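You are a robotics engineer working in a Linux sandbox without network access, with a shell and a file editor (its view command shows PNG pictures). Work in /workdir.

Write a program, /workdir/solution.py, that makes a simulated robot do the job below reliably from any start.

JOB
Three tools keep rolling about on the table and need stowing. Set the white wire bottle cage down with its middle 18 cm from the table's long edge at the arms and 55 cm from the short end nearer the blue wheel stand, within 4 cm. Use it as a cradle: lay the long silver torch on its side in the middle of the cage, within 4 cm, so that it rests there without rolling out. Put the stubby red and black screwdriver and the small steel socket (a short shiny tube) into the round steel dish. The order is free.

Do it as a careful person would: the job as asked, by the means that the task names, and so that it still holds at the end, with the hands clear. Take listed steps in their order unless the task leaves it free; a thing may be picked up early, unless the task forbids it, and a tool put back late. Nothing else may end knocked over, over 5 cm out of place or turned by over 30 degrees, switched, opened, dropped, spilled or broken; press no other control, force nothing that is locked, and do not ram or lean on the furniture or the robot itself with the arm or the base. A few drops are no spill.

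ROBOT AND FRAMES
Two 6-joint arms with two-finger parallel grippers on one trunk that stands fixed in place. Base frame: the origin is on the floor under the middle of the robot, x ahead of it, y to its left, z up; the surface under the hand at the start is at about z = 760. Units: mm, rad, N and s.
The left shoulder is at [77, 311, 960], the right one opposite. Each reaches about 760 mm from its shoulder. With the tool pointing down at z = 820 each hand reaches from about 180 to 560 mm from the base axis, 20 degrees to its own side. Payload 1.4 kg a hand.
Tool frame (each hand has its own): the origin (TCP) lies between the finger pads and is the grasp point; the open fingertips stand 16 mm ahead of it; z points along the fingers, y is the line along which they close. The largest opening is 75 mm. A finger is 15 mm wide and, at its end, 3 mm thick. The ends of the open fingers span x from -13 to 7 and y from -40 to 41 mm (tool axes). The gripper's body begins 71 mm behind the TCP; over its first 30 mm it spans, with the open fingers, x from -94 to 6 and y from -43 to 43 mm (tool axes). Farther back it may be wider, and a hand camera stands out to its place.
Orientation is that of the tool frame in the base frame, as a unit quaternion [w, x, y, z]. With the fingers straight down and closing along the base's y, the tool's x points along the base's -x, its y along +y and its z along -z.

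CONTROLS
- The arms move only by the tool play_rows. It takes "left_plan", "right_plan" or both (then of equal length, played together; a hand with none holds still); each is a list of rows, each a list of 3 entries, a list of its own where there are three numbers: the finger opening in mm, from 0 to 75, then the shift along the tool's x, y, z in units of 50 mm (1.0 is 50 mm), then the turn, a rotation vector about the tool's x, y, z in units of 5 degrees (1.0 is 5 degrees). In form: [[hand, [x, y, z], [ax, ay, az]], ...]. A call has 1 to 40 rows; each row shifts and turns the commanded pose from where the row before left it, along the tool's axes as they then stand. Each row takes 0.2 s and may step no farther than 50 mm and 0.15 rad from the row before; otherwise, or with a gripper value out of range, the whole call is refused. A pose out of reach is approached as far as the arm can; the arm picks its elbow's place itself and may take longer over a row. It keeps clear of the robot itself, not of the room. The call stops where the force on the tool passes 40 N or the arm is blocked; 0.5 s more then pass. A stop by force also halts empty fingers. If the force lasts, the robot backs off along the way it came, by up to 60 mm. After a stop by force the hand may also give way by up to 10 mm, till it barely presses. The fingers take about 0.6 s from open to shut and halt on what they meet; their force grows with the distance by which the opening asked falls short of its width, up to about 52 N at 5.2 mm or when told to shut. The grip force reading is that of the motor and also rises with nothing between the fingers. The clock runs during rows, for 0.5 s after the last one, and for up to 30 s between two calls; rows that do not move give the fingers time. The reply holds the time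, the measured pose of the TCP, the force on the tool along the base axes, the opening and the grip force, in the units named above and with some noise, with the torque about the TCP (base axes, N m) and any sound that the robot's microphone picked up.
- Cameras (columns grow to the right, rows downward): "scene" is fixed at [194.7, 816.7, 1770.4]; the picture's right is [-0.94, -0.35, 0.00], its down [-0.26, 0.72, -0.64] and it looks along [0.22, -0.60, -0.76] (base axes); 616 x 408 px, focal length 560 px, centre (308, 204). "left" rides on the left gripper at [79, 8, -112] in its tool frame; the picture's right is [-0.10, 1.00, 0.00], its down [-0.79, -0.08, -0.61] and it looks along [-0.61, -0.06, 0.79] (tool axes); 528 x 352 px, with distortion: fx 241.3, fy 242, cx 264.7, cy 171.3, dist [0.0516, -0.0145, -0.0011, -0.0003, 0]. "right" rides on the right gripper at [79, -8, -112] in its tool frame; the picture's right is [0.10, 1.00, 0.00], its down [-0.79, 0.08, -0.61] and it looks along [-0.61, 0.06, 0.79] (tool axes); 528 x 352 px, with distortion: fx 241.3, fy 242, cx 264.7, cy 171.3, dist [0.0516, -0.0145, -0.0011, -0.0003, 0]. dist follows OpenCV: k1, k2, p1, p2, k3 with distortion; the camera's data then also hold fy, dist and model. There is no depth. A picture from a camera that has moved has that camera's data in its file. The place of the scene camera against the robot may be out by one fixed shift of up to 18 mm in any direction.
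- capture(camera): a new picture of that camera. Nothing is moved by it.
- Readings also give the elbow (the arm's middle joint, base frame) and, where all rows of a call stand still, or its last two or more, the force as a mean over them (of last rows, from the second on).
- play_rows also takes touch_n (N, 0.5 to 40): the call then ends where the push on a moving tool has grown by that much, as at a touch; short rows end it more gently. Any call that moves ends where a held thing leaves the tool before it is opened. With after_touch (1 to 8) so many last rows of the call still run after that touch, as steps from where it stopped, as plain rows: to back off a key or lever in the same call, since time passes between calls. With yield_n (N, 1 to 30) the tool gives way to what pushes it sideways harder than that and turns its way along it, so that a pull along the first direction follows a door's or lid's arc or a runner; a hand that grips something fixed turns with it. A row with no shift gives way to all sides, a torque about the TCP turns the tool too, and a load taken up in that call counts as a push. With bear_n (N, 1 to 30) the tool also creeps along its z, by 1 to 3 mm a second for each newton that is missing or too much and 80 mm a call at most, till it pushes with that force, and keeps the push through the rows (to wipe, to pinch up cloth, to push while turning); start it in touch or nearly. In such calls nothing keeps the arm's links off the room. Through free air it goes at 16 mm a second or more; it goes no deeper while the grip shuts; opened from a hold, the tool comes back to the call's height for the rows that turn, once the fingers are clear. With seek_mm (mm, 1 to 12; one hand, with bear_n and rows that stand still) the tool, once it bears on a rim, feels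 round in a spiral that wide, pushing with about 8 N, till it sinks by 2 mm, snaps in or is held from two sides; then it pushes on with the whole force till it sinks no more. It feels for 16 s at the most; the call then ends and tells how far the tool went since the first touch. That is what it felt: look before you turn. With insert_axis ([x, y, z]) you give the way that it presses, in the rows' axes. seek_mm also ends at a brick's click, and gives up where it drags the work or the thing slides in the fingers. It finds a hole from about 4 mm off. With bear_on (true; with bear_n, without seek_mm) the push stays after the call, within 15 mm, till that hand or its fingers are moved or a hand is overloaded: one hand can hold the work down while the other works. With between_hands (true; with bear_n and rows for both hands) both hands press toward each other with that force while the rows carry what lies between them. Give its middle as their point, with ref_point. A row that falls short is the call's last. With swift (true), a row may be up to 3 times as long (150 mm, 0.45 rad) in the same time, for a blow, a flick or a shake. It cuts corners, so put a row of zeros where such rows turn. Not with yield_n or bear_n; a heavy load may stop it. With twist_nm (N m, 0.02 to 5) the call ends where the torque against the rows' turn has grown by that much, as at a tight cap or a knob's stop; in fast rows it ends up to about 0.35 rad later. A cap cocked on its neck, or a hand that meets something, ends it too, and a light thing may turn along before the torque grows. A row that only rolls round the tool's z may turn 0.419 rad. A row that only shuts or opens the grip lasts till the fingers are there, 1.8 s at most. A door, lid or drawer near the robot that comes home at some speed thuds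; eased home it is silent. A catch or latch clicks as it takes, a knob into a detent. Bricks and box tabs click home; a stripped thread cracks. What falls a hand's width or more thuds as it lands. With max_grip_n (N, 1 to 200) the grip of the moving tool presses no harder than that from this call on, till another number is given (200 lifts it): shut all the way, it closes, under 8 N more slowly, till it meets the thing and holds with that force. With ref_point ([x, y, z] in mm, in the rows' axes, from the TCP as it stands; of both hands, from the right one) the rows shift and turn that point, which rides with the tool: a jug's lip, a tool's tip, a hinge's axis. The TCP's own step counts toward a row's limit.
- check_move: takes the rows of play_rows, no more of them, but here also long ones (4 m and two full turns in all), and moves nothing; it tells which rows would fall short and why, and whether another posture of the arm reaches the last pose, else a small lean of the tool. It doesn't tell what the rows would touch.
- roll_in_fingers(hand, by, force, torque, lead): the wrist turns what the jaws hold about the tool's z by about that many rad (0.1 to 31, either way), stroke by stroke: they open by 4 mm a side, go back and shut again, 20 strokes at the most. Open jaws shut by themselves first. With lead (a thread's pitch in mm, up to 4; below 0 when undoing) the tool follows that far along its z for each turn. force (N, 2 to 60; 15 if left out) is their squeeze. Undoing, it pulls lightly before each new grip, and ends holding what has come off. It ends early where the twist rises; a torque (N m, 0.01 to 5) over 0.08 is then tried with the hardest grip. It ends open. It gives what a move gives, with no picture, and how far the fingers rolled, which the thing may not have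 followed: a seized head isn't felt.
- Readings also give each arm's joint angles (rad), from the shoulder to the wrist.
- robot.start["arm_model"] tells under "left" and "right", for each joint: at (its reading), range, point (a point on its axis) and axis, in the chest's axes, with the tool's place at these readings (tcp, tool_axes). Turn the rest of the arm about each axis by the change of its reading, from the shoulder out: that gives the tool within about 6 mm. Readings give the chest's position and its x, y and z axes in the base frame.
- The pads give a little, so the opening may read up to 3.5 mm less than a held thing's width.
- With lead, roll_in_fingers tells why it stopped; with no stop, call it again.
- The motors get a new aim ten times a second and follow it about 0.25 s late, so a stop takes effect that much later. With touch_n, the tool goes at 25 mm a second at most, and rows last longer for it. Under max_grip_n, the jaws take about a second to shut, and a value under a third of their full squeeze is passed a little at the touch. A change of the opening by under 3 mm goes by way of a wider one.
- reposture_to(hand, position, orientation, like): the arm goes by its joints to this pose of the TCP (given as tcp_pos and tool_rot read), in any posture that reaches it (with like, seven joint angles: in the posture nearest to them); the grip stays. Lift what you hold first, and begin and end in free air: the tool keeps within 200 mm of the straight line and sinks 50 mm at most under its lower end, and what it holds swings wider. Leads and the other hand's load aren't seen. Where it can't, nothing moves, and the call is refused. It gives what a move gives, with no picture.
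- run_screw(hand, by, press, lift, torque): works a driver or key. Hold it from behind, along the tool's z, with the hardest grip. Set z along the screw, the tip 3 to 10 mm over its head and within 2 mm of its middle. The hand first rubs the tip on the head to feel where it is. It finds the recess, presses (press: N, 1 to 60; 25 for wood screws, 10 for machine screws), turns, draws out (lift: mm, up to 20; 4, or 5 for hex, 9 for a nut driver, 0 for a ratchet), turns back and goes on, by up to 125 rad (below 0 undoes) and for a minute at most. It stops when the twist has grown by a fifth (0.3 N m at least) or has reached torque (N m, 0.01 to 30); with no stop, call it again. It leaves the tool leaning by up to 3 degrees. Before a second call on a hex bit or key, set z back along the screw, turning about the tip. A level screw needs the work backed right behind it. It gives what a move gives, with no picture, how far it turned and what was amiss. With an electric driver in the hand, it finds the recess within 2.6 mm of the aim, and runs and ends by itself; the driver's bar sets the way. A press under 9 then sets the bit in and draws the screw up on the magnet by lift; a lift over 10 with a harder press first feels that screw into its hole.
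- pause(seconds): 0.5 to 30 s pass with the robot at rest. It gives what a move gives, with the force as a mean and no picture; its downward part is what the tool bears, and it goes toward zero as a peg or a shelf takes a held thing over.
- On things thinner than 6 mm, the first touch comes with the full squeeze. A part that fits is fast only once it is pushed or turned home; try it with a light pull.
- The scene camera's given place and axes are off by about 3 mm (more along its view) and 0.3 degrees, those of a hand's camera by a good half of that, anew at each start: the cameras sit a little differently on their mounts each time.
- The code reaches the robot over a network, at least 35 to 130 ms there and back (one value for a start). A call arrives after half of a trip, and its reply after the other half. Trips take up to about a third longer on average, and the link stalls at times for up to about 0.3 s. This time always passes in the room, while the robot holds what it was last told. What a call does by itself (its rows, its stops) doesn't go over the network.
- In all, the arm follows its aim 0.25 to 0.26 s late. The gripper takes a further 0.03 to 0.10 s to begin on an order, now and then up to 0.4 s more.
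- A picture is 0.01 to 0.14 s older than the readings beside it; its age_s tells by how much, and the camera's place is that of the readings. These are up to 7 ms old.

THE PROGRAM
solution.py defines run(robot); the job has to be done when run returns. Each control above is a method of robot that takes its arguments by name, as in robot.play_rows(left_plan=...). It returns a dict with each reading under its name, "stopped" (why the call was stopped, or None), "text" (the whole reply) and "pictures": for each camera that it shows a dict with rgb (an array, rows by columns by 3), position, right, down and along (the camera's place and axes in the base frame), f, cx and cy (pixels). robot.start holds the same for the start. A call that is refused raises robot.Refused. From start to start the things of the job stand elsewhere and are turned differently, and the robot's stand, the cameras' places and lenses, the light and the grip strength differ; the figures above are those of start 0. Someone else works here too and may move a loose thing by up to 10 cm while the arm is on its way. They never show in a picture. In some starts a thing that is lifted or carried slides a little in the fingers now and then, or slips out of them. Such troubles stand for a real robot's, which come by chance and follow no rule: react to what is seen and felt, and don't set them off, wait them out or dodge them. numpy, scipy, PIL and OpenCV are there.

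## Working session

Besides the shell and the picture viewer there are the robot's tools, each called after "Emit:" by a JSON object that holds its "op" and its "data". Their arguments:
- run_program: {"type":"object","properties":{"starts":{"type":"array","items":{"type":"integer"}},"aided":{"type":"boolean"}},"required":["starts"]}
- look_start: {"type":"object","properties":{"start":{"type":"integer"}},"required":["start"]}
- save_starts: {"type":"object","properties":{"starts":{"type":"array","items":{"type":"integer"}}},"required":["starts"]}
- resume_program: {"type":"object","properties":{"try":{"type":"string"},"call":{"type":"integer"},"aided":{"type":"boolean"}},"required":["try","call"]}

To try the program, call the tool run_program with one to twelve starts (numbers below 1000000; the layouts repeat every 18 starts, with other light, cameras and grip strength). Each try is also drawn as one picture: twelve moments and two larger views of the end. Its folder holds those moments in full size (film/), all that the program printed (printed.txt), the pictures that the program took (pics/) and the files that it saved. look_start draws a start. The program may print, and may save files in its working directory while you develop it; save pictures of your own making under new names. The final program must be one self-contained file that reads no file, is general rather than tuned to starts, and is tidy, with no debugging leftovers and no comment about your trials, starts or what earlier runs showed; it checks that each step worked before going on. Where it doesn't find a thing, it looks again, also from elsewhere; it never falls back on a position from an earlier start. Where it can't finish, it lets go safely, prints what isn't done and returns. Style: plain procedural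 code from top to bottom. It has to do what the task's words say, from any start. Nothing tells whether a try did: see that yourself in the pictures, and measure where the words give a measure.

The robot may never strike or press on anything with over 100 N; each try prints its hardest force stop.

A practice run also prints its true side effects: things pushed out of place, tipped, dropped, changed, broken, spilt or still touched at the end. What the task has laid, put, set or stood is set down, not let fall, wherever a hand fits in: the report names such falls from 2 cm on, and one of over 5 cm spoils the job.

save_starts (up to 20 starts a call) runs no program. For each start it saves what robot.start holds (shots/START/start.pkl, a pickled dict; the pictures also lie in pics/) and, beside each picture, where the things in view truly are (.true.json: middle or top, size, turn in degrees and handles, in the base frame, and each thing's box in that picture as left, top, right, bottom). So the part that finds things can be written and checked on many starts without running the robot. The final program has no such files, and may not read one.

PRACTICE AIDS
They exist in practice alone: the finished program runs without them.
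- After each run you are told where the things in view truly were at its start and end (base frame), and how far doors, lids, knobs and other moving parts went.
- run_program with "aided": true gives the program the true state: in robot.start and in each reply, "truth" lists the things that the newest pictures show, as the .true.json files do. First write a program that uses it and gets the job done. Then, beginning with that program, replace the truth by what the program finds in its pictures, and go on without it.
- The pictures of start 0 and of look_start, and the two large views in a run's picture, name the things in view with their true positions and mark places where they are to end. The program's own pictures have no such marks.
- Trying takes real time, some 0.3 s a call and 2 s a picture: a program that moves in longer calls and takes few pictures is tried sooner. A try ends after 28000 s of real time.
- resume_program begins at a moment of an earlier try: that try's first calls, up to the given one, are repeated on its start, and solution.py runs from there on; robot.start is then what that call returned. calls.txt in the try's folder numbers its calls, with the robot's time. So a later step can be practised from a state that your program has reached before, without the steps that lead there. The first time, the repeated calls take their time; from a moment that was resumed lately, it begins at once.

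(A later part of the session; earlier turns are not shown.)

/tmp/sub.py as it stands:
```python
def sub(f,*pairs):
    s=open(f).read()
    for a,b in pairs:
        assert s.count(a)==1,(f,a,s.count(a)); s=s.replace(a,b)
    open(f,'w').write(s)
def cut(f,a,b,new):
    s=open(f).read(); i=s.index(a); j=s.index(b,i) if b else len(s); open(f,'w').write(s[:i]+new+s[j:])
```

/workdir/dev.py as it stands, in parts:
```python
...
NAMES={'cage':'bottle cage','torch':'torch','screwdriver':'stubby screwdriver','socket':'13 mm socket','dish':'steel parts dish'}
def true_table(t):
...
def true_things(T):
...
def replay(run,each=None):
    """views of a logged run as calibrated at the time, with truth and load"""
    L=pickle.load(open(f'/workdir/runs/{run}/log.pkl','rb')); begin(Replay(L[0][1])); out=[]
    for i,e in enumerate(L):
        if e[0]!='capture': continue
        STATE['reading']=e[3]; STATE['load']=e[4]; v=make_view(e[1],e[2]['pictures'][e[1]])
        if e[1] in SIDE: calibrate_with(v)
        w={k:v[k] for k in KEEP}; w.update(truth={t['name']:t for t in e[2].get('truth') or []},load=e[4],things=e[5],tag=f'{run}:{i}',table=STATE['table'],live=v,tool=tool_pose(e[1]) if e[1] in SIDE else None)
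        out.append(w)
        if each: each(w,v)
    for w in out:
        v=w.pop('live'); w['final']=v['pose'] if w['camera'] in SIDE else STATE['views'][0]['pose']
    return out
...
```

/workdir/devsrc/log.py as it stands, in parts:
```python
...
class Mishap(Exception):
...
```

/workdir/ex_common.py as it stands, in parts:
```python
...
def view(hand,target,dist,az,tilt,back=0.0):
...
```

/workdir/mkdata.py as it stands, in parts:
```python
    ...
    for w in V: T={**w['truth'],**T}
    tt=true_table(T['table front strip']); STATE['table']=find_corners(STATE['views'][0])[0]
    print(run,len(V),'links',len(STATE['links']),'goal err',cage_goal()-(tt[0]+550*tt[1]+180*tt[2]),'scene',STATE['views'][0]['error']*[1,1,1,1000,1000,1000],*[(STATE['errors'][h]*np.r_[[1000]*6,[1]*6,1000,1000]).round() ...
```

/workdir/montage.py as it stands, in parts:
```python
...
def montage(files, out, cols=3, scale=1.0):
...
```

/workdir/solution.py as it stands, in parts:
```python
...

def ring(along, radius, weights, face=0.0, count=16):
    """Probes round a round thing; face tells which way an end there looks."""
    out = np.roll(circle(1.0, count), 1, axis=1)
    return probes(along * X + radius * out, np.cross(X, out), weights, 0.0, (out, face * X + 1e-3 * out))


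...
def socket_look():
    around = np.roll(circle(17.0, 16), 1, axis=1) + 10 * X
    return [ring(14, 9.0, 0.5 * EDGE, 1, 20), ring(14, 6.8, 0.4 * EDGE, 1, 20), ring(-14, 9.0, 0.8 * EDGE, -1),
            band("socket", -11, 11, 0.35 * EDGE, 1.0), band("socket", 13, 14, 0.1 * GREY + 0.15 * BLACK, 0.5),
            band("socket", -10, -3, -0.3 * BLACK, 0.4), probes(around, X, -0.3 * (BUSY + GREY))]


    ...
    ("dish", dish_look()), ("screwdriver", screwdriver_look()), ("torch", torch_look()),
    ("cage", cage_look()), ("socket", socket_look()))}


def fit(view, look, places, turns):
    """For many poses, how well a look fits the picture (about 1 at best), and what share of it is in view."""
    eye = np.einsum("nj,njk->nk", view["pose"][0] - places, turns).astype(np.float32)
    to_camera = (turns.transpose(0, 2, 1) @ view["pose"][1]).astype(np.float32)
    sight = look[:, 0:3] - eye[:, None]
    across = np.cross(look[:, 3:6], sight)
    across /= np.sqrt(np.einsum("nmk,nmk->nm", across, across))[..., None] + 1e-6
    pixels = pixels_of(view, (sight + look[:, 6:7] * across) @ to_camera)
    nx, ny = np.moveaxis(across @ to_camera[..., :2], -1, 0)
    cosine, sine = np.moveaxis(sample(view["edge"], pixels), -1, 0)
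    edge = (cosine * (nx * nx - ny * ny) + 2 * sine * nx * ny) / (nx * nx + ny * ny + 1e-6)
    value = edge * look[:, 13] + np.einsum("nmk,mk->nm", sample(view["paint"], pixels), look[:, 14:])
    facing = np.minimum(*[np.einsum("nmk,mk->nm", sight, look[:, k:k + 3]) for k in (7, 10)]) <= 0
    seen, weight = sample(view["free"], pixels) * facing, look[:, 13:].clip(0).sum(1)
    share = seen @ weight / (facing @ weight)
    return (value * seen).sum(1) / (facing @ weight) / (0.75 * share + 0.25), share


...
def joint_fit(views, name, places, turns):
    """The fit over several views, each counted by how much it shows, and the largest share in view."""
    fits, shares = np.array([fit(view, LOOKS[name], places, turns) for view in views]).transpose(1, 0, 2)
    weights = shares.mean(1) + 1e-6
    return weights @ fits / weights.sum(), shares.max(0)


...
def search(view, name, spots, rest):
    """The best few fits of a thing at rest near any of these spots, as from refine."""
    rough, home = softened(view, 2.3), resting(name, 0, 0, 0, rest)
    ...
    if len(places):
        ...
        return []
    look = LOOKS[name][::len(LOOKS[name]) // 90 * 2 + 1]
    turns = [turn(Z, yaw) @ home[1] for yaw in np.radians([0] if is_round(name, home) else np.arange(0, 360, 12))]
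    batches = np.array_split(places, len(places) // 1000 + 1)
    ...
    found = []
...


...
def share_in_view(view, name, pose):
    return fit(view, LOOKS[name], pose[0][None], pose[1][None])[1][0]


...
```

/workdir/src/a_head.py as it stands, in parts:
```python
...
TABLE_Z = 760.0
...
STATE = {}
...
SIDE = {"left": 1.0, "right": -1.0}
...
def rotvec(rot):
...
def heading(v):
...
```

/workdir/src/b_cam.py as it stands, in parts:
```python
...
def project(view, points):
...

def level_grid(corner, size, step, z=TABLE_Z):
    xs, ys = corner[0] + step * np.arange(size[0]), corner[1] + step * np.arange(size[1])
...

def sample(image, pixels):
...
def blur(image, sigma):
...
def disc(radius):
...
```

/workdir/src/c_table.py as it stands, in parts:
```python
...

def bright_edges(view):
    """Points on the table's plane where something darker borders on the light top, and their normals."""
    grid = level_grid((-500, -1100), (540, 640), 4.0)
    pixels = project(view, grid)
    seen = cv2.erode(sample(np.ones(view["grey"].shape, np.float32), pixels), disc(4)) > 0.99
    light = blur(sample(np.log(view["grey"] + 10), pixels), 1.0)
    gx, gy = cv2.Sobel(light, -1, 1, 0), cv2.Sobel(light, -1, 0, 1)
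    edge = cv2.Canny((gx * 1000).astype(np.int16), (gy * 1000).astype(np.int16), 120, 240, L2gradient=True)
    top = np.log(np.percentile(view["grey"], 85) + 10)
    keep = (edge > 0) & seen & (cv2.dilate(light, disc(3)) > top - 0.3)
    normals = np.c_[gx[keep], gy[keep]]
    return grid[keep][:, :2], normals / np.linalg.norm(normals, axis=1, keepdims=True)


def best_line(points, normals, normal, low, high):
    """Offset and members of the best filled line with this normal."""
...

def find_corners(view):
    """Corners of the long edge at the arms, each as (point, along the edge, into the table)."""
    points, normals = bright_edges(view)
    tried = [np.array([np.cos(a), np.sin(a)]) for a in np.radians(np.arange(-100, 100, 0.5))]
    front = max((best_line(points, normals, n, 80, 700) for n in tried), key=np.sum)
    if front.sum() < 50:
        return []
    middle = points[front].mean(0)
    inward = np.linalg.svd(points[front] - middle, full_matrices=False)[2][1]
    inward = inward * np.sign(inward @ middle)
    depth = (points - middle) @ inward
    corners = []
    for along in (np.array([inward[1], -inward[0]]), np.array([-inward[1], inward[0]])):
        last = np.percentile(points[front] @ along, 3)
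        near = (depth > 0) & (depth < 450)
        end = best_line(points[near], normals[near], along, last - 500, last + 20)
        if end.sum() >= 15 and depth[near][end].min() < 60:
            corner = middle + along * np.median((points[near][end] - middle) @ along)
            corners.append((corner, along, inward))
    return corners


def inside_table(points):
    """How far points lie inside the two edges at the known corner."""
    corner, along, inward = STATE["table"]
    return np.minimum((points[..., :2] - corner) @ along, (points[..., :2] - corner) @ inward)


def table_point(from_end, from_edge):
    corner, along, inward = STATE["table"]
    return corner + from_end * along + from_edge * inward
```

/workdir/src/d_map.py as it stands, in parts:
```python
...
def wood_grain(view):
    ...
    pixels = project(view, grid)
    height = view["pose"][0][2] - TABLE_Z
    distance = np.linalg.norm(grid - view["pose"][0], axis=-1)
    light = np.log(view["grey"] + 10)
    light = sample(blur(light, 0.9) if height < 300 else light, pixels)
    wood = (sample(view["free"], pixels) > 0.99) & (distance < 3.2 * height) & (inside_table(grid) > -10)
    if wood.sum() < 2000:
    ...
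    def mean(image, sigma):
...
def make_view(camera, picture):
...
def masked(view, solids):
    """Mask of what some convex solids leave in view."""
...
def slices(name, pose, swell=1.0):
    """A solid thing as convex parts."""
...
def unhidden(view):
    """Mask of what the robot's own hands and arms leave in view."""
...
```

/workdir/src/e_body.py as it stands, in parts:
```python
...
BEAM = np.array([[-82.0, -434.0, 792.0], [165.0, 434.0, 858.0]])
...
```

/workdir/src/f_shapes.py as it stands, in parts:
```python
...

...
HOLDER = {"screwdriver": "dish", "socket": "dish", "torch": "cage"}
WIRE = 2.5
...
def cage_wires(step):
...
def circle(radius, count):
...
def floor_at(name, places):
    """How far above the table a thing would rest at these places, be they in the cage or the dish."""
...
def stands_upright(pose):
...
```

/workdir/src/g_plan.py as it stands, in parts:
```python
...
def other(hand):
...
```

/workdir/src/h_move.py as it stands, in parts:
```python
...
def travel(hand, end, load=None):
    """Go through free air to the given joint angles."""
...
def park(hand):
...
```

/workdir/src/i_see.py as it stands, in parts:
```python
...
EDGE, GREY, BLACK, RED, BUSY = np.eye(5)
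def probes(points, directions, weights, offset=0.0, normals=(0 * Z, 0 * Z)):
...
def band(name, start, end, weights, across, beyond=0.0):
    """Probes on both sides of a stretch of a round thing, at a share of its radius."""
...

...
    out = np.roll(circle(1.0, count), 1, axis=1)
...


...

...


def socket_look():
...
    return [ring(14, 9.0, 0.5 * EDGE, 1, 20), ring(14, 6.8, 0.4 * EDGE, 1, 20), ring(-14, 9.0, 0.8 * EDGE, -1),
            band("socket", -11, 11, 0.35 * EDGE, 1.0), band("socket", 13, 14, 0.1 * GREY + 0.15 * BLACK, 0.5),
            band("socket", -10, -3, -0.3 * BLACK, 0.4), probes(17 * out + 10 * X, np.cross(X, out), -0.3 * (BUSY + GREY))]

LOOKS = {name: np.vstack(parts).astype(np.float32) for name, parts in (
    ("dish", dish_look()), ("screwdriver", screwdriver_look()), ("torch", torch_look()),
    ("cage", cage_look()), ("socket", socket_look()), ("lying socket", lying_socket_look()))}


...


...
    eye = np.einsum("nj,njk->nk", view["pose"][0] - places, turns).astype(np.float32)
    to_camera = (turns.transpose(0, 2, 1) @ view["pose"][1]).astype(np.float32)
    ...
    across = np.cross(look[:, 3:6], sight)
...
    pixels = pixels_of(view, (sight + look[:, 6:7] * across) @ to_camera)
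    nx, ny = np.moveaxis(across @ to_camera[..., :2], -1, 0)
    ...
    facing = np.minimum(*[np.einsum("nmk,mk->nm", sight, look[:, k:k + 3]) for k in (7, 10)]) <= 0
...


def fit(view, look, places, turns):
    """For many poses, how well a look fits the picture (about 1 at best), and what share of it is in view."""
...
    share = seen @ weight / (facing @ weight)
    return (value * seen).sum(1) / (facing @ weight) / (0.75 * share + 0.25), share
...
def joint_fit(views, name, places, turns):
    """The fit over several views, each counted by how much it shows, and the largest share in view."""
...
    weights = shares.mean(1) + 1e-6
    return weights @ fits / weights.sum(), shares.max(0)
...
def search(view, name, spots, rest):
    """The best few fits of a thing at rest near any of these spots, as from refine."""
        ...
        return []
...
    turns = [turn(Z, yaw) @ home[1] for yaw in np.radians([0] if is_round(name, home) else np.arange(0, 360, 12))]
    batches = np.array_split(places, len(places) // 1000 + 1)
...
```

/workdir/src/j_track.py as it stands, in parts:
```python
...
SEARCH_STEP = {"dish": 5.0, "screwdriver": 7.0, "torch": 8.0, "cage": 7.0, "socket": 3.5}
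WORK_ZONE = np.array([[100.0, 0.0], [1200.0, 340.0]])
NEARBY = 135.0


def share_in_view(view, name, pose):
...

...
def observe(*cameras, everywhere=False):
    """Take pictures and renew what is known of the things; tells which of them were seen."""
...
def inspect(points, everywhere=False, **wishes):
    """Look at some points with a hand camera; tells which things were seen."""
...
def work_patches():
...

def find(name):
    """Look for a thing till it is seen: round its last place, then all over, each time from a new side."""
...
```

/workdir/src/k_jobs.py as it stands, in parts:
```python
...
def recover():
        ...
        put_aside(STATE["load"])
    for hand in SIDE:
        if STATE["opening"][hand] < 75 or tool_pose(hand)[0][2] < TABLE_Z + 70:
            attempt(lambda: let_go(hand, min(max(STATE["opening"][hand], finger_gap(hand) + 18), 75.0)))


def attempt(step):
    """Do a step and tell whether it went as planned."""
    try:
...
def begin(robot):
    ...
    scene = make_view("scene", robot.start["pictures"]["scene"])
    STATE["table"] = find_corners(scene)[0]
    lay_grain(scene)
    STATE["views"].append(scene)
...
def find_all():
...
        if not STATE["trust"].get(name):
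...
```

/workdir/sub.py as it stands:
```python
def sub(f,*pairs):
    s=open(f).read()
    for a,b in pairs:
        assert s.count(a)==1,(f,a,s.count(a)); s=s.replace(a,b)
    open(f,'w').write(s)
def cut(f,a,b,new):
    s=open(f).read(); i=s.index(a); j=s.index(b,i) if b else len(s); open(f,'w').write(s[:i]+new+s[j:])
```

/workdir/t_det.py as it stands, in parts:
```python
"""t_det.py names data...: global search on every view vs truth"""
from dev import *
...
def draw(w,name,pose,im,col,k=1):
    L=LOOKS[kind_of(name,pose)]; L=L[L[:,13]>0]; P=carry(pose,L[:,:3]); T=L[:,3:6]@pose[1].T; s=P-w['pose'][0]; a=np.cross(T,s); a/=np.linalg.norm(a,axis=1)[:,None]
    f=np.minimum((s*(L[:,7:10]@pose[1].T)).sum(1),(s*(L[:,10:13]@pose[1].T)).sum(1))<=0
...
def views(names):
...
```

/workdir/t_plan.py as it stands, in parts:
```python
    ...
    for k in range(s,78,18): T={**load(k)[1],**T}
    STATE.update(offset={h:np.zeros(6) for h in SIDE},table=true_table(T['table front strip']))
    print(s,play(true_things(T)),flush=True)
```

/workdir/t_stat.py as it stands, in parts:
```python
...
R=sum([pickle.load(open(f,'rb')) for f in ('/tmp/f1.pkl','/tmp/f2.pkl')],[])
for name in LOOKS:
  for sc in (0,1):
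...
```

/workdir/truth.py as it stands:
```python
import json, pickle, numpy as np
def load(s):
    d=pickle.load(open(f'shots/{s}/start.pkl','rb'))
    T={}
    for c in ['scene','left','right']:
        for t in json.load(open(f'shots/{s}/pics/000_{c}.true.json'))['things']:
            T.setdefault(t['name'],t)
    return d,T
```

```bash
cd /workdir; export OMP_NUM_THREADS=1; python - <<'E'
from sub import *
sub('src/i_see.py',
('''def ring(along, radius, weights, face=0.0, count=16):
    """Probes round a round thing; face tells which way an end there looks."""
    out = np.roll(circle(1.0, count), 1, axis=1)
    return probes(along * X + radius * out, np.cross(X, out), weights, 0.0, (out, face * X + 1e-3 * out))
''','''def ring(along, radius, weights, slope=0.0, count=16):
    """Probes round a round thing; slope tells how far the surface beside them faces an end, from -1 to 1."""
    out = np.roll(circle(1.0, count), 1, axis=1)
    return probes(along * X + radius * out, np.cross(X, out), weights, 0.0, (out, slope * X + (1 - abs(slope)) * out))
'''),
('''def socket_look():
    around = np.roll(circle(17.0, 16), 1, axis=1) + 10 * X
''','''def lying_socket_look():
    return [band("socket", -11, 11, 0.6 * EDGE, 1.0), ring(14, 9.0, 0.3 * EDGE, 1), ring(-14, 9.0, 0.3 * EDGE, -1),
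            band("socket", -10, 10, 0.3 * (GREY + BUSY) - 0.3 * BLACK, 0.3),
            band("socket", -12, 12, -0.4 * (BUSY + GREY), 1.0, 7.0),
            probes(np.array([[x, y, 0] for x in (-24, 24) for y in (-8, 0, 8)]), Y, -0.4 * (BUSY + GREY))]


def socket_look():
    out = np.roll(circle(1.0, 16), 1, axis=1)
'''),
('probes(around, X, -0.3 * (BUSY + GREY))]','probes(17 * out + 10 * X, np.cross(X, out), -0.3 * (BUSY + GREY))]'),
('''("socket", socket_look()))}
''','''("socket", socket_look()), ("lying socket", lying_socket_look()))}


def kind_of(name, pose):
    return "lying socket" if name == "socket" and not stands_upright(pose) else name
'''),
('''def fit(view, look, places, turns):
    """For many poses, how well a look fits the picture (about 1 at best), and what share of it is in view."""
''','''def read_probes(view, look, places, turns):
    """For many poses, each probe's value, how fully it faces the camera and how much of that is unhidden."""
'''),
('''    across /= np.sqrt(np.einsum("nmk,nmk->nm", across, across))[..., None] + 1e-6
''','''    length, distance = [np.sqrt(np.einsum("nmk,nmk->nm", v, v)) + 1e-6 for v in (across, sight)]
    across /= length[..., None]
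'''),
('''    seen, weight = sample(view["free"], pixels) * facing, look[:, 13:].clip(0).sum(1)
''','''    facing = facing * np.clip(2.5 * length / distance - 0.6, 0.02, 1)
    return value, facing, facing * sample(view["free"], pixels)


def fit(view, look, places, turns):
    """For many poses, how well a look fits the picture (about 1 at best), and what share of it is in view."""
    value, facing, seen = read_probes(view, look, places, turns)
    weight = look[:, 13:].clip(0).sum(1)
'''),
('''    fits, shares = np.array([fit(view, LOOKS[name], places, turns) for view in views]).transpose(1, 0, 2)
''','''    look = LOOKS[kind_of(name, (places[0], turns[0]))]
    fits, shares = np.array([fit(view, look, places, turns) for view in views]).transpose(1, 0, 2)
'''),
('''    look = LOOKS[name][::len(LOOKS[name]) // 90 * 2 + 1]
''','''    look = LOOKS[kind_of(name, home)]
    look = look[::len(look) // 90 * 2 + 1]
'''))
sub('src/j_track.py',('return fit(view, LOOKS[name], pose[0][None], pose[1][None])[1][0]','return joint_fit([view], name, pose[0][None], pose[1][None])[1][0]'),
('        for name in LOOKS:','        for name in THINGS:'))
sub('src/k_jobs.py',('    for name in LOOKS:','    for name in THINGS:'))
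sub('src/f_shapes.py',('HOLDER = {','THINGS = ("dish", "screwdriver", "torch", "cage", "socket")\nHOLDER = {'))
s=open('devsrc/log.py').read().replace('in LOOKS','in THINGS'); open('devsrc/log.py','w').write(s)
sub('t_det.py',("L=LOOKS[name]; L=L","L=LOOKS[kind_of(name,pose)]; L=L"))
E
cat > t_feat.py <<'E'
"""t_feat.py out data...: true and false candidates of each kind; t_tune.py weighs the feature groups on them"""
from t_det import *
def ends(x,ys,w): return probes(np.array([[s*x,y,0.] for s in (-1,1) for y in ys]),Y,w)
def around(z,r,w,n=16):
    o=np.roll(circle(1.0,n),1,axis=1); return probes(z*X+r*o,np.cross(X,o),w)
cp,cd=cage_wires(7.0); hi=cp[:,2]>12
def cg(m,w,o): return np.vstack([probes(cp[m],cd[m],w,s) for s in {o,-o}])
out=circle(1.0,48)
def cands(w,name,rest,T):
    st=SEARCH_STEP[name]; g=np.mgrid[100:1200:st,0:340:st].reshape(2,-1).T; C=search(w,name,table_point(g[:,:1],g[:,1:]),rest)
    if name in T and rest==int(name=='socket' and not stands_upright(T[name])):
        C+=search(w,name,T[name][0][:2]+np.mgrid[-9:10:3,-9:10:3].reshape(2,-1).T,rest)[:2]
    return C
def all_views(names):
    for n in names:
        k=0
        for w in views([n]):
            k+=w['camera']=='scene'
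            if w['camera']=='scene' and k%4!=1 or '_' not in n and w['camera']!='scene' and int(n)%3 or n=='014_start7' and int(w['id'].split(':')[1])>40: continue
            yield w
if __name__=='__main__':
    R=[]; kinds=sys.argv[2].split(',')
    for w in all_views(sys.argv[3:]):
        T=true_things(w['truth']); free=w['free'].astype(np.float32); STATE['things']={k:T[k] for k in ('dish','cage') if k in T}
        if w['load']: T.pop(w['load']['name'],None); STATE['things'].pop(w['load']['name'],None)
        for name,rest in [(n,0) for n in THINGS]+[('socket',1)]:
            w['free']=free; kind='lying socket' if rest else name
            if not(w['load'] and w['load']['name']==name):
                C=cands(w,name,rest,T) if kind in kinds or kinds==['all'] else []
                for f,sh,pose in C:
                    err=np.r_[(pose[0]-T[name][0])[:2],0 if name in('dish','socket') else np.degrees(rotvec(pose[1]@T[name][1].T)[2])] if name in T else np.full(3,999.)
                    R.append(dict(id=w['id'],cam=w['camera'],name=name,kind=kind,f=f,sh=sh,err=err,pose=pose,known=name in T,right=name in T and kind_of(name,T[name])==kind,held=float(floor_at(name,pose[0]))>0,tilt=w['truth'].get(NAMES[name],{}).get('tilt',0)))
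                if name in T and name in('screwdriver','torch'): free=free*masked(w,slices(name,T[name]))
    pickle.dump(R,open(sys.argv[1],'wb'))
E
(python mkdata.py 017_start17 017_start20 017_start30 016_start5 > /tmp/mk1.txt 2>&1 &  python mkdata.py 017_start46 017_start51 016_start25 > /tmp/mk2.txt 2>&1; wait); cut -c1-70 /tmp/mk?.txt; rm data/016_start17.pkl data/016_start20.pkl; time python t_feat.py /tmp/f0.pkl all 015_start5
```

```text
017_start17 24 links 66 goal err [ 1.94 -2.  ] scene [ -2.42  -2.34 -1
017_start20 21 links 54 goal err [ 0.05 -4.  ] scene [  4.46  -4.91 -1
017_start30 21 links 52 goal err [0.4  0.01] scene [ -2.02  -0.14 -14.
016_start5 78 links 246 goal err [1.3  0.68] scene [-7.07  3.08 -6.95 
017_start46 21 links 50 goal err [0.37 0.27] scene [  5.33   4.3  -10.
017_start51 24 links 65 goal err [2.82 0.01] scene [  1.28  -5.03 -15.
016_start25 67 links 180 goal err [3.26 1.52] scene [  2.23  -7.1  -10
real	0m25.038s
user	0m24.896s
sys	0m0.096s
```

```bash
cd /workdir; export OMP_NUM_THREADS=1; mkdir -p feat; ALL=$(cd data; ls *.pkl | sed 's/.pkl//'); A=$(echo "$ALL" | awk 'NR%2==0'); B=$(echo "$ALL" | awk 'NR%2==1'); (nohup python t_feat.py feat/f1.pkl all $A > /tmp/f1.txt 2>&1 &); (nohup python t_feat.py feat/f2.pkl all $B > /tmp/f2.txt 2>&1 &) ; cat > t_corner.py <<'E'
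from dev import *
ims=[]
for s in range(78):
    d,T=load(s); STATE.update(reading=d,views=[],lens={},load=None,offset={h:np.zeros(6) for h in SIDE}); v=make_view('scene',d['pictures']['scene']); C=find_corners(v); t=true_table(T['table front strip'])
    e=[np.round(c[0]-t[0]) for c in C]
    if len(C)!=1 or np.abs(e[0]).max()>25: print(s,e)
    if s in (0,1,2,3,4,5,8,13,17):
        im=np.ascontiguousarray(v['rgb'][:,:,::-1])
        for c in C: cv2.circle(im,tuple(project(v,np.r_[c[0],760]).astype(int).tolist()),6,(0,0,255),2)
        cv2.putText(im,str(s),(5,20),0,0.7,(0,0,255),2); ims.append(im)
montage(ims,'v/a.png',3,0.8)
E
python t_corner.py
```

```text
1 [array([-17.,   7.]), array([-1361., -1321.])]
9 [array([-5., 28.])]
43 [array([ -6., -10.]), array([-1303., -1313.])]
48 [array([-6., 12.]), array([   -7., -1244.])]
53 [array([-28.,  18.]), array([  -26., -1282.])]
71 [array([-5., 10.]), array([  -10., -1258.])]
```

View /workdir/v/a.png

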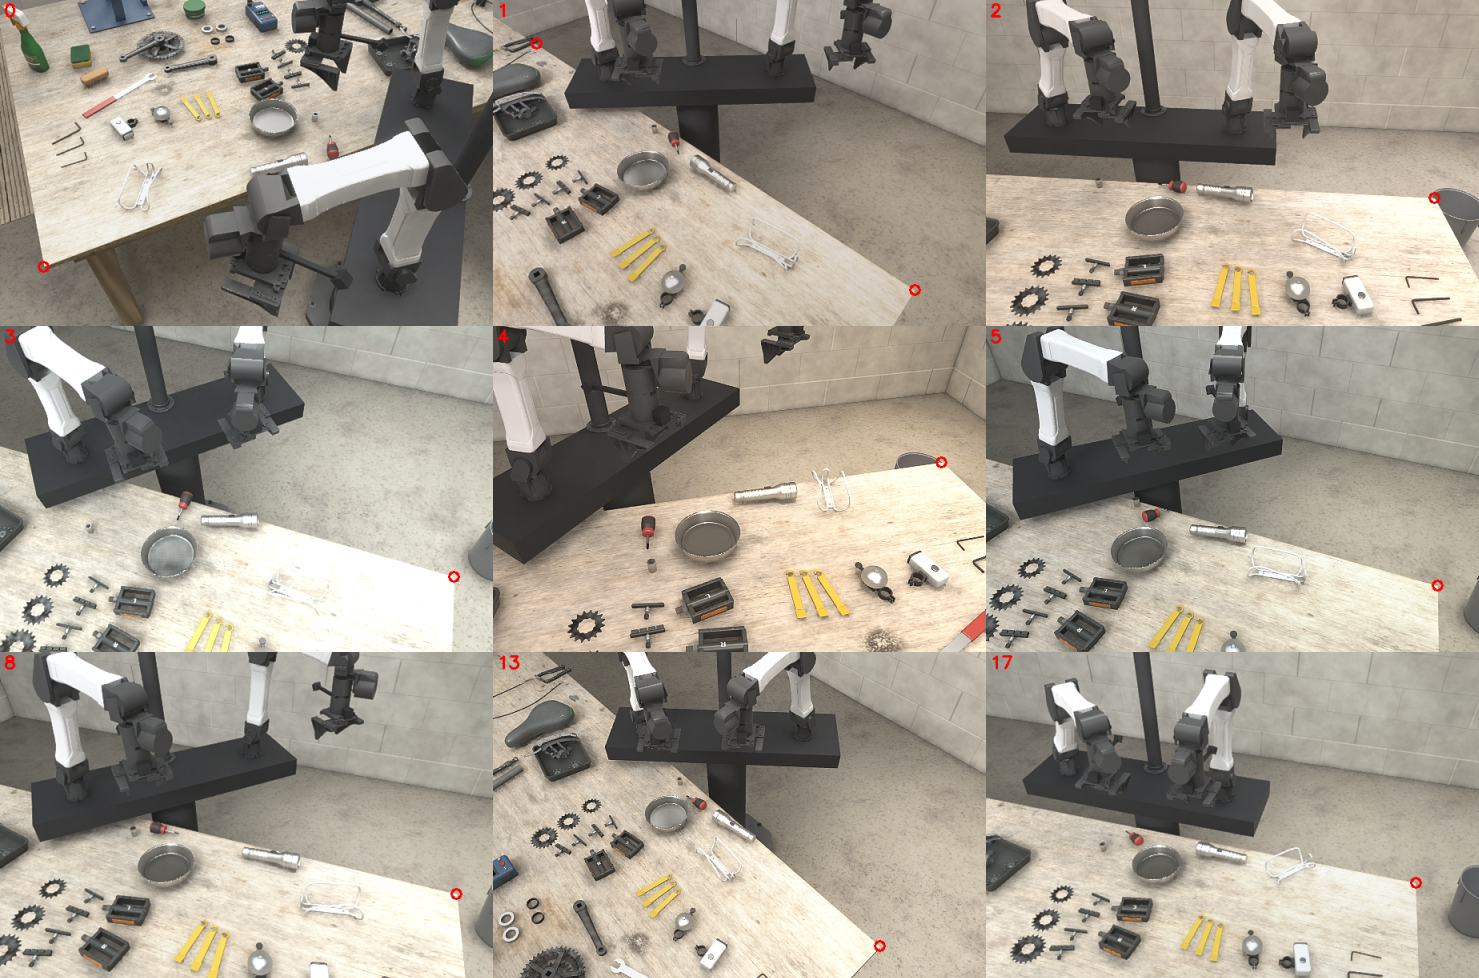

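```bash
cd /workdir; export OMP_NUM_THREADS=1; cat > t_stand.py <<'E'
from dev import *
grid=level_grid((-600,-1500),(260,340),10.0); ims=[]
for n in ['014_start1','014_start10','014_start13','014_start16','014_start4','014_start6','014_start9','015_start2','015_start14','017_start17','017_start46','017_start51']:
    V=pickle.load(open(f'data/{n}.pkl','rb'))[:5]; STATE['table']=V[0]['table']; out=[]; top=np.zeros(grid.shape,np.uint8); cover=0
    for w in V:
        c=np.log(blur(w['rgb'].astype(np.float32),1.0)+15); px=project(w,grid); ok=sample(w['free'].astype(np.float32),px)>0.9
        d=c[...,2]-c[...,0]; b=(sample(d,px)>0.3)&ok
        k,_,st,mid=cv2.connectedComponentsWithStats(b.astype(np.uint8)); 
        for i in np.argsort(-st[1:,4])[:2]+1:
            if st[i,4]>60: p=np.array([-600,-1500])+10*mid[i]-STATE['table'][0]; out.append('%s%d@%d,%d'%(w['camera'][0],st[i,4],p@STATE['table'][1],p@STATE['table'][2]))
        top[ok]=sample(w['rgb'],px)[ok][:,::-1]
    print(n,*out); ims.append(top[::-1])
montage(ims,'v/a.png',6,1.0)
E
python t_stand.py
```

```text
014_start1
014_start10
014_start13
014_start16
014_start4
014_start6
014_start9 l62@1052,831
015_start2 l149@433,1072
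015_start14
017_start17
017_start46
017_start51 l322@456,1083
```

View /workdir/v/a.png

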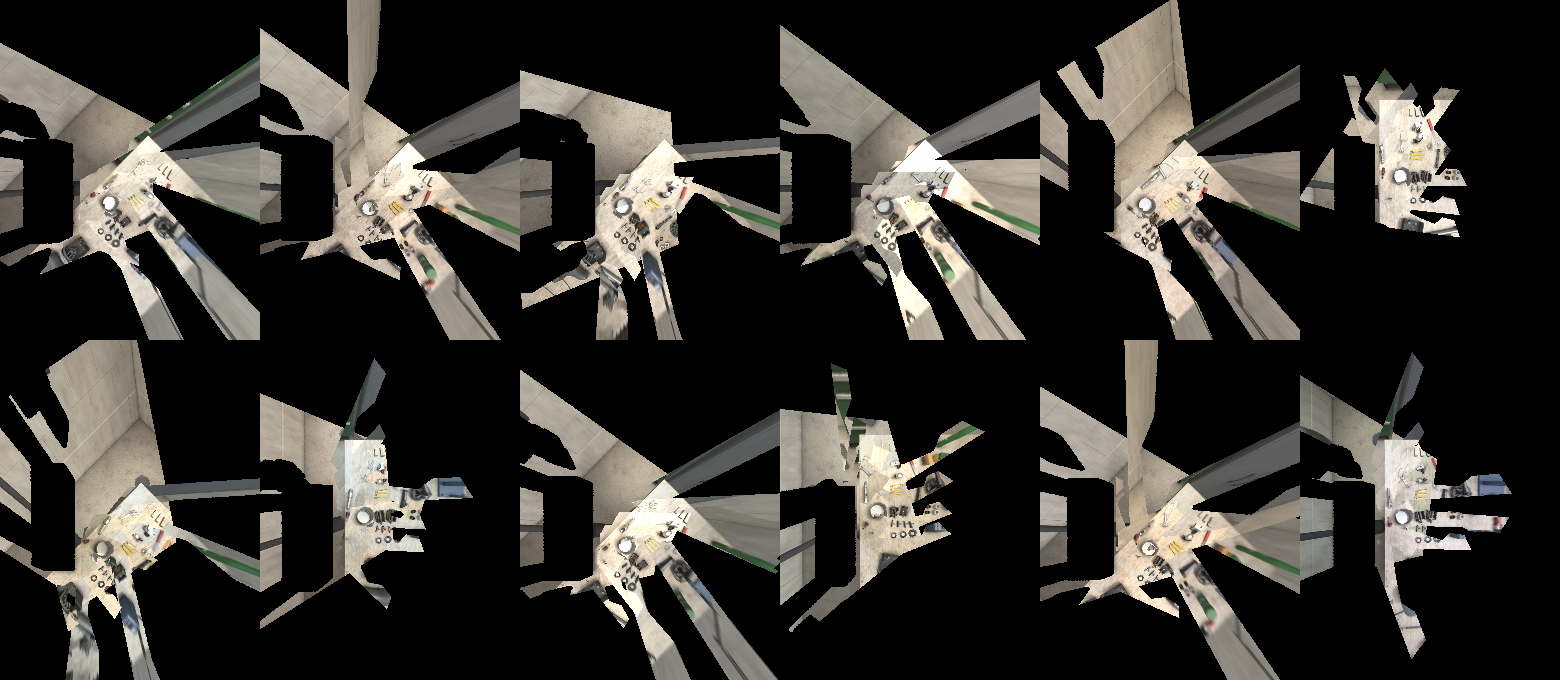

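```bash
cd /workdir; export OMP_NUM_THREADS=1; cat > t_corner2.py <<'E'
from dev import *
out=[]
for s in range(78):
    d,T=load(s); STATE.update(reading=d,views=[],lens={},load=None,offset={h:np.zeros(6) for h in SIDE}); v=make_view('scene',d['pictures']['scene']); C=find_corners(v); t=true_table(T['table front strip'])
    points,normals=bright_edges(v)
    for c,along,inward in C:
        a,dep=(points-c)@along,(points-c)@inward
        end=(abs(a)<4.5)&(normals@along>0.97)&(dep>0)&(dep<450); front=(abs(dep)<4.5)&(normals@inward>0.97)
        line=np.c_[c+np.outer(np.arange(5,450,10),inward),np.full(45,760)]; vis=sample(v['free'],project(v,line)[None])[0]>0.9
        filled=np.histogram(dep[end],np.arange(0,451,10))[0]>0; px=project(v,np.r_[c,760])
        out.append((s,np.linalg.norm(c-t[0])<60,(filled&vis).sum()/max(vis.sum(),1),vis.sum(),end.sum(),np.percentile(a[front],98),front.sum(),min(px[0],px[1],616-px[0],408-px[1])))
o=np.array(out,float); g=o[o[:,1]>0]; print(np.percentile(g[:,2:],[0,3,10,50,100],axis=0)); print(o[o[:,1]==0]); print(g[g[:,2]<0.8])
E
python t_corner2.py
```

```text
[[   0.75    7.     15.    879.41  158.     35.41]
 [   0.84    8.     18.31  954.35  205.62   37.01]
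 [   0.88    9.     24.4  1138.73  229.7    38.02]
 [   0.95   21.5    59.5  1483.15  320.5    51.87]
 [   1.     45.    157.   1966.63  472.    104.91]]
[[   1.      0.      0.47   19.     23.   1853.82  472.     54.24]
 [  43.      0.      0.47   15.     18.   1811.07  389.     40.61]
 [  48.      0.      0.     25.     18.   1223.18  261.     62.79]
 [  53.      0.      0.     26.     15.   1276.54  245.     72.74]
 [  71.      0.      0.06   16.     22.   1239.2   255.     57.92]]
[[  12.      1.      0.75    8.     15.   1517.29  335.     41.65]
 [  26.      1.      0.75    8.     21.   1808.85  424.     37.69]]
```

```bash
cd /workdir; export OMP_NUM_THREADS=1; python - <<'E'
from sub import *
cut('src/c_table.py','def bright_edges(view):','def best_line','''def bright_edges(view):
    """Points on the table's plane where something darker borders on the light top, and their normals."""
    grid = level_grid((-500, -1500), (540, 750), 4.0)
    pixels = project(view, grid)
    seen = (cv2.erode(sample(view["free"], pixels), disc(2)) > 0.99) & is_steep(view, grid)
    light = blur(sample(np.log(view["grey"] + 10), pixels), 1.0)
    gx, gy = cv2.Sobel(light, -1, 1, 0), cv2.Sobel(light, -1, 0, 1)
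    edge = cv2.Canny((gx * 1000).astype(np.int16), (gy * 1000).astype(np.int16), 120, 240, L2gradient=True)
    top = np.log(np.percentile(view["grey"], 85) + 10)
    keep = (edge > 0) & seen & (cv2.dilate(light, disc(3)) > top - 0.3)
    normals = np.c_[gx[keep], gy[keep]]
    return grid[keep][:, :2], normals / np.linalg.norm(normals, axis=1, keepdims=True)


''')
cut('src/c_table.py','def find_corners(view):','def inside_table','''def find_corners(view):
    """Corners of the long edge at the arms, each as the rows (point, along the edge, into the table)
    together with the length of that edge in view."""
    points, normals = bright_edges(view)
    tried = [np.array([np.cos(a), np.sin(a)]) for a in np.radians(np.arange(-100, 100, 0.5))]
    front = points[max((best_line(points, normals, n, 80, 700) for n in tried), key=np.sum)]
    if len(front) < 50:
        return []
    middle = front.mean(0)
    inward = np.linalg.svd(front - middle, full_matrices=False)[2][1]
    inward = inward * np.sign(inward @ middle)
    steps, corners = np.arange(0, 451, 10), []
    near = np.abs((points - middle) @ inward - 225) < 225
    for along in (np.array([inward[1], -inward[0]]), np.array([-inward[1], inward[0]])):
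        first, last = np.percentile(front @ along, [3, 98])
        end = points[near][best_line(points[near], normals[near], along, first - 500, first + 20)] - middle
        if len(end) >= 8:
            corner = middle + along * np.median(end @ along)
            line = np.c_[corner + np.outer(steps[1:] - 5, inward), np.full(len(steps) - 1, TABLE_Z)]
            in_view = sample(view["free"], project(view, line)[None])[0] > 0.9
            if in_view[:8].sum() >= 4 and (np.histogram(end @ inward, steps)[0] > 0)[in_view].mean() > 0.6:
                corners.append((np.array([corner, along, inward]), last - corner @ along))
    return corners


def find_stand(view):
    """The place of the blue wheel stand, known by its large foot; None if it is not in view."""
    low, step = np.array([0.0, -1500.0]), 10.0
    colour = np.log(blur(view["rgb"].astype(np.float32), 1.0) + 15)
    blueness = (colour[..., 2] - colour[..., 0]) * view["free"]
    blueness -= np.median(blueness[view["free"] > 0])
    blue = sample(blueness, project(view, level_grid(low, (180, 300), step))) > 0.3
    _, _, sizes, middles = cv2.connectedComponentsWithStats(cv2.erode(blue.astype(np.uint8), disc(5)))
    return low + step * middles[1 + sizes[1:, cv2.CC_STAT_AREA].argmax()] if len(sizes) > 1 else None


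''')
sub('src/b_cam.py',('def level_grid(','''def is_steep(view, points):
    """Whether the camera looks down on points steeply enough to make much of them."""
    sight = view["pose"][0] - points
    return 3.2 * sight[..., 2] > np.linalg.norm(sight, axis=-1)


def level_grid('''))
sub('src/d_map.py',('''    height = view["pose"][0][2] - TABLE_Z
    distance = np.linalg.norm(grid - view["pose"][0], axis=-1)
''',''),('if height < 300 else','if view["pose"][0][2] < TABLE_Z + 300 else'),('(distance < 3.2 * height)','is_steep(view, grid)'))
sub('src/j_track.py',('''def find(name):''','''def look_across(hand, swing):
    """Look far over the table with a raised hand."""
    park(other(hand))
    travel(hand, LOOKOUT - SIDE[hand] * (heading(STATE["table"][2]) / 2 + swing) * np.eye(6)[0])
    return look(hand)


def find_table():
    """Settle on the table's corner at the short end nearer the blue wheel stand. An end is surely
    that one if the table is seen to run on for more than twice its distance from the stand."""
    corners, stand = find_corners(STATE["views"][0]), None
    for hand, swing in (("left", 0.0), ("right", 0.0), ("left", 0.9), ("right", -0.9)):
        view = look_across(hand, swing)
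        corners += find_corners(look("scene")) + find_corners(view)
        stand = find_stand(view) if stand is None else stand
        for corner, length in corners:
            if stand is not None and (stand - corner[0]) @ corner[1] < length / 2:
                return corner
    if not corners:
        raise Mishap("no end of the table is in view")
    return max(corners, key=lambda found: found[1])[0]


def find(name):'''),
('NEARBY = 135.0\n','NEARBY = 135.0\nLOOKOUT = np.array([0.0, -0.15, 1.45, 0.9, np.pi / 2, 0.0])\n'))
sub('src/k_jobs.py',
('''    STATE["table"] = find_corners(scene)[0]
''','''    STATE["table"] = np.array([[BEAM[0, 0], 3000.0], [0.0, -1.0], [1.0, 0.0]])
    for corner, _ in find_corners(scene)[:1]:
        STATE["table"] = corner
'''),
('''    for hand in SIDE:
        park(hand)
    observe("scene", everywhere=True)
    for patch in work_patches():
        inspect(patch, True, distances=(320.0, 400.0))
    STATE["table"] = find_corners(STATE["views"][0])[0]
''','''    STATE["table"] = find_table()
    for hand in SIDE:
        park(hand)
    observe("scene", everywhere=True)
    for patch in work_patches():
        attempt(lambda: inspect(patch, True, distances=(320.0, 400.0)))
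    for corner, _ in find_corners(look("scene")) + find_corners(STATE["views"][0]):
        if np.linalg.norm(corner[0] - STATE["table"][0]) < 60:
            STATE["table"] = corner
'''))
E
sed -i "s/STATE\['table'\]=find_corners(STATE\['views'\]\[0\])\[0\]/STATE['table']=find_corners(STATE['views'][0])[0][0]/" mkdata.py
cat > t_corner.py <<'E'
from dev import *
E=[]
for s in map(int,sys.argv[1:]):
    d,T=load(s); STATE.update(reading=d,views=[],lens={},load=None,offset={h:np.zeros(6) for h in SIDE}); v=make_view('scene',d['pictures']['scene']); C=find_corners(v); t=true_table(T['table front strip'])
    e=[(np.round(c[0]-t[0]),round(l)) for c,l in C]
    if len(C)!=1 or np.abs(e[0][0]).max()>30 or e[0][1]<950: print(s,e)
    if find_stand(v) is not None: print(s,'stand',((find_stand(v)-t[0])@np.array(t[1:]).T).round(),end=';')
E
python t_corner.py $(seq 0 77); cat /tmp/f?.txt; ls -la feat
```

```text
0 stand [ 430. 1051.];9 [(array([-8., 27.]), 880)]
19 stand [ 437. 1062.];21 [(array([ 1., -1.]), 740)]
32 stand [ 429. 1063.];47 [(array([-2.,  5.]), 894)]
50 [(array([2., 2.]), 853)]
54 stand [ 465. 1104.];58 stand [ 425. 1043.];59 [(array([-16.,  16.]), 880)]
61 stand [ 431. 1080.];63 stand [ 437. 1074.];72 [(array([25.,  3.]), 935)]
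73 stand [ 465. 1078.];76 [(array([-7.,  7.]), 943)]
total 8
drwxr-xr-x  2 agent agent 4096 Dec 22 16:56 .
drwxr-xr-x 11 agent agent 4096 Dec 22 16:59 ..
```

```bash
cd /workdir && ls -la && wc -l src/*.py && cat /tmp/f1.txt /tmp/f2.txt 2>/dev/null | tail -20; ls -la feat; ps aux | grep python | head
```

```text
total 328
drwxr-xr-x 11 agent agent  4096 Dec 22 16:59 .
drwxr-xr-x 22 root  root   4096 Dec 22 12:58 ..
-rw-r--r--  1 agent agent  3546 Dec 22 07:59 ba.py
-rwxr-xr-x  1 agent agent   170 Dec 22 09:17 build.sh
-rw-r--r--  1 agent agent   720 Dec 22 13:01 calls.py
-rw-r--r--  1 agent agent  1408 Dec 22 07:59 cam0.py
drwxr-xr-x  2 agent agent  4096 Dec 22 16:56 data
-rw-r--r--  1 agent agent  1992 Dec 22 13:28 dev.py
drwxr-xr-x  2 agent agent  4096 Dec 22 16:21 devsrc
-rw-r--r--  1 agent agent   663 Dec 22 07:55 ex1.py
-rw-r--r--  1 agent agent  1306 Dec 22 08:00 ex2.py
-rw-r--r--  1 agent agent  1993 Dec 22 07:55 ex_common.py
drwxr-xr-x  2 agent agent  4096 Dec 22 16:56 feat
-rw-r--r--  1 agent agent  3144 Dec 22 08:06 fitcage.py
-rw-r--r--  1 agent agent   957 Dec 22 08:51 fitoff.py
-rw-r--r--  1 agent agent  1224 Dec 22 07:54 k0.py
-rw-r--r--  1 agent agent  1603 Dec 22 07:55 lib0.py
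-rw-r--r--  1 agent agent   701 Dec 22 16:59 mkdata.py
-rw-r--r--  1 agent agent   638 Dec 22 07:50 montage.py
-rwxr-xr-x  1 agent agent   181 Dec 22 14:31 notes.sh
drwxr-xr-x  2 agent agent  4096 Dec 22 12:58 pics
-rw-r--r--  1 agent agent  1078 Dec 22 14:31 pics.py
drwxr-xr-x 41 agent agent  4096 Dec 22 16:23 runs
drwxr-xr-x 80 agent agent  4096 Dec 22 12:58 shots
-rw-r--r--  1 agent agent   543 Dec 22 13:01 show.py
-rw-r--r--  1 agent agent 82848 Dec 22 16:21 solution.py
drwxr-xr-x  2 agent agent  4096 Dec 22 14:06 src
drwxr-xr-x  3 agent agent  4096 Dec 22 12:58 start0
-rw-r--r--  1 agent agent   275 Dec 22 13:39 sub.py
-rw-r--r--  1 agent agent  1428 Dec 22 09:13 t.py
-rw-r--r--  1 agent agent   839 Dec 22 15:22 t_aim.py
-rw-r--r--  1 agent agent   921 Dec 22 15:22 t_aim2.py
-rw-r--r--  1 agent agent  1754 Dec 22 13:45 t_avg.py
-rw-r--r--  1 agent agent   704 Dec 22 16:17 t_beam.py
-rw-r--r--  1 agent agent   988 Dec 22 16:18 t_beam2.py
-rw-r--r--  1 agent agent   752 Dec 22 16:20 t_beam3.py
-rw-r--r--  1 agent agent  2039 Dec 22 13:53 t_cagefit.py
-rw-r--r--  1 agent agent   494 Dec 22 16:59 t_corner.py
-rw-r--r--  1 agent agent  1007 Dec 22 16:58 t_corner2.py
-rw-r--r--  1 agent agent   613 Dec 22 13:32 t_crop.py
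-rw-r--r--  1 agent agent   599 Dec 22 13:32 t_cue.py
-rw-r--r--  1 agent agent  2288 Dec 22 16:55 t_det.py
-rw-r--r--  1 agent agent   834 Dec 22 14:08 t_dry.py
-rw-r--r--  1 agent agent   638 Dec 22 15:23 t_end.py
-rw-r--r--  1 agent agent  2311 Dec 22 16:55 t_feat.py
-rw-r--r--  1 agent agent  2263 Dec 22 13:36 t_gauge.py
-rw-r--r--  1 agent agent  1496 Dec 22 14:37 t_grip.py
-rw-r--r--  1 agent agent   911 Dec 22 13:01 t_lag.py
-rw-r--r--  1 agent agent  2077 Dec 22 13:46 t_learn.py
-rw-r--r--  1 agent agent   661 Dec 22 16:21 t_lie.py
-rw-r--r--  1 agent agent  1813 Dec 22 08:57 t_map.py
-rw-r--r--  1 agent agent  1845 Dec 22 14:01 t_plan.py
-rw-r--r--  1 agent agent   983 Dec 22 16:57 t_stand.py
-rw-r--r--  1 agent agent  1131 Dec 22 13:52 t_stat.py
-rw-r--r--  1 agent agent   973 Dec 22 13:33 t_sum.py
-rw-r--r--  1 agent agent   848 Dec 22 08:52 t_table.py
-rw-r--r--  1 agent agent   311 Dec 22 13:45 t_worst.py
-rw-r--r--  1 agent agent   886 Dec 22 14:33 t_zoom.py
-rw-r--r--  1 agent agent   281 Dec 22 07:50 truth.py
drwxr-xr-x  2 agent agent  4096 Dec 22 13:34 v
-rw-r--r--  1 agent agent  1134 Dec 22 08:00 vol.py
  103 src/a_head.py
   60 src/b_cam.py
   72 src/c_table.py
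  230 src/d_map.py
   78 src/e_body.py
  102 src/f_shapes.py
  262 src/g_plan.py
  169 src/h_move.py
  227 src/i_see.py
  131 src/j_track.py
  335 src/k_jobs.py
 1769 total
total 8
drwxr-xr-x  2 agent agent 4096 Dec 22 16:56 .
drwxr-xr-x 11 agent agent 4096 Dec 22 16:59 ..
agent    29482  0.0  0.0   4320  2676 ?        S    17:03   0:00 grep python
```

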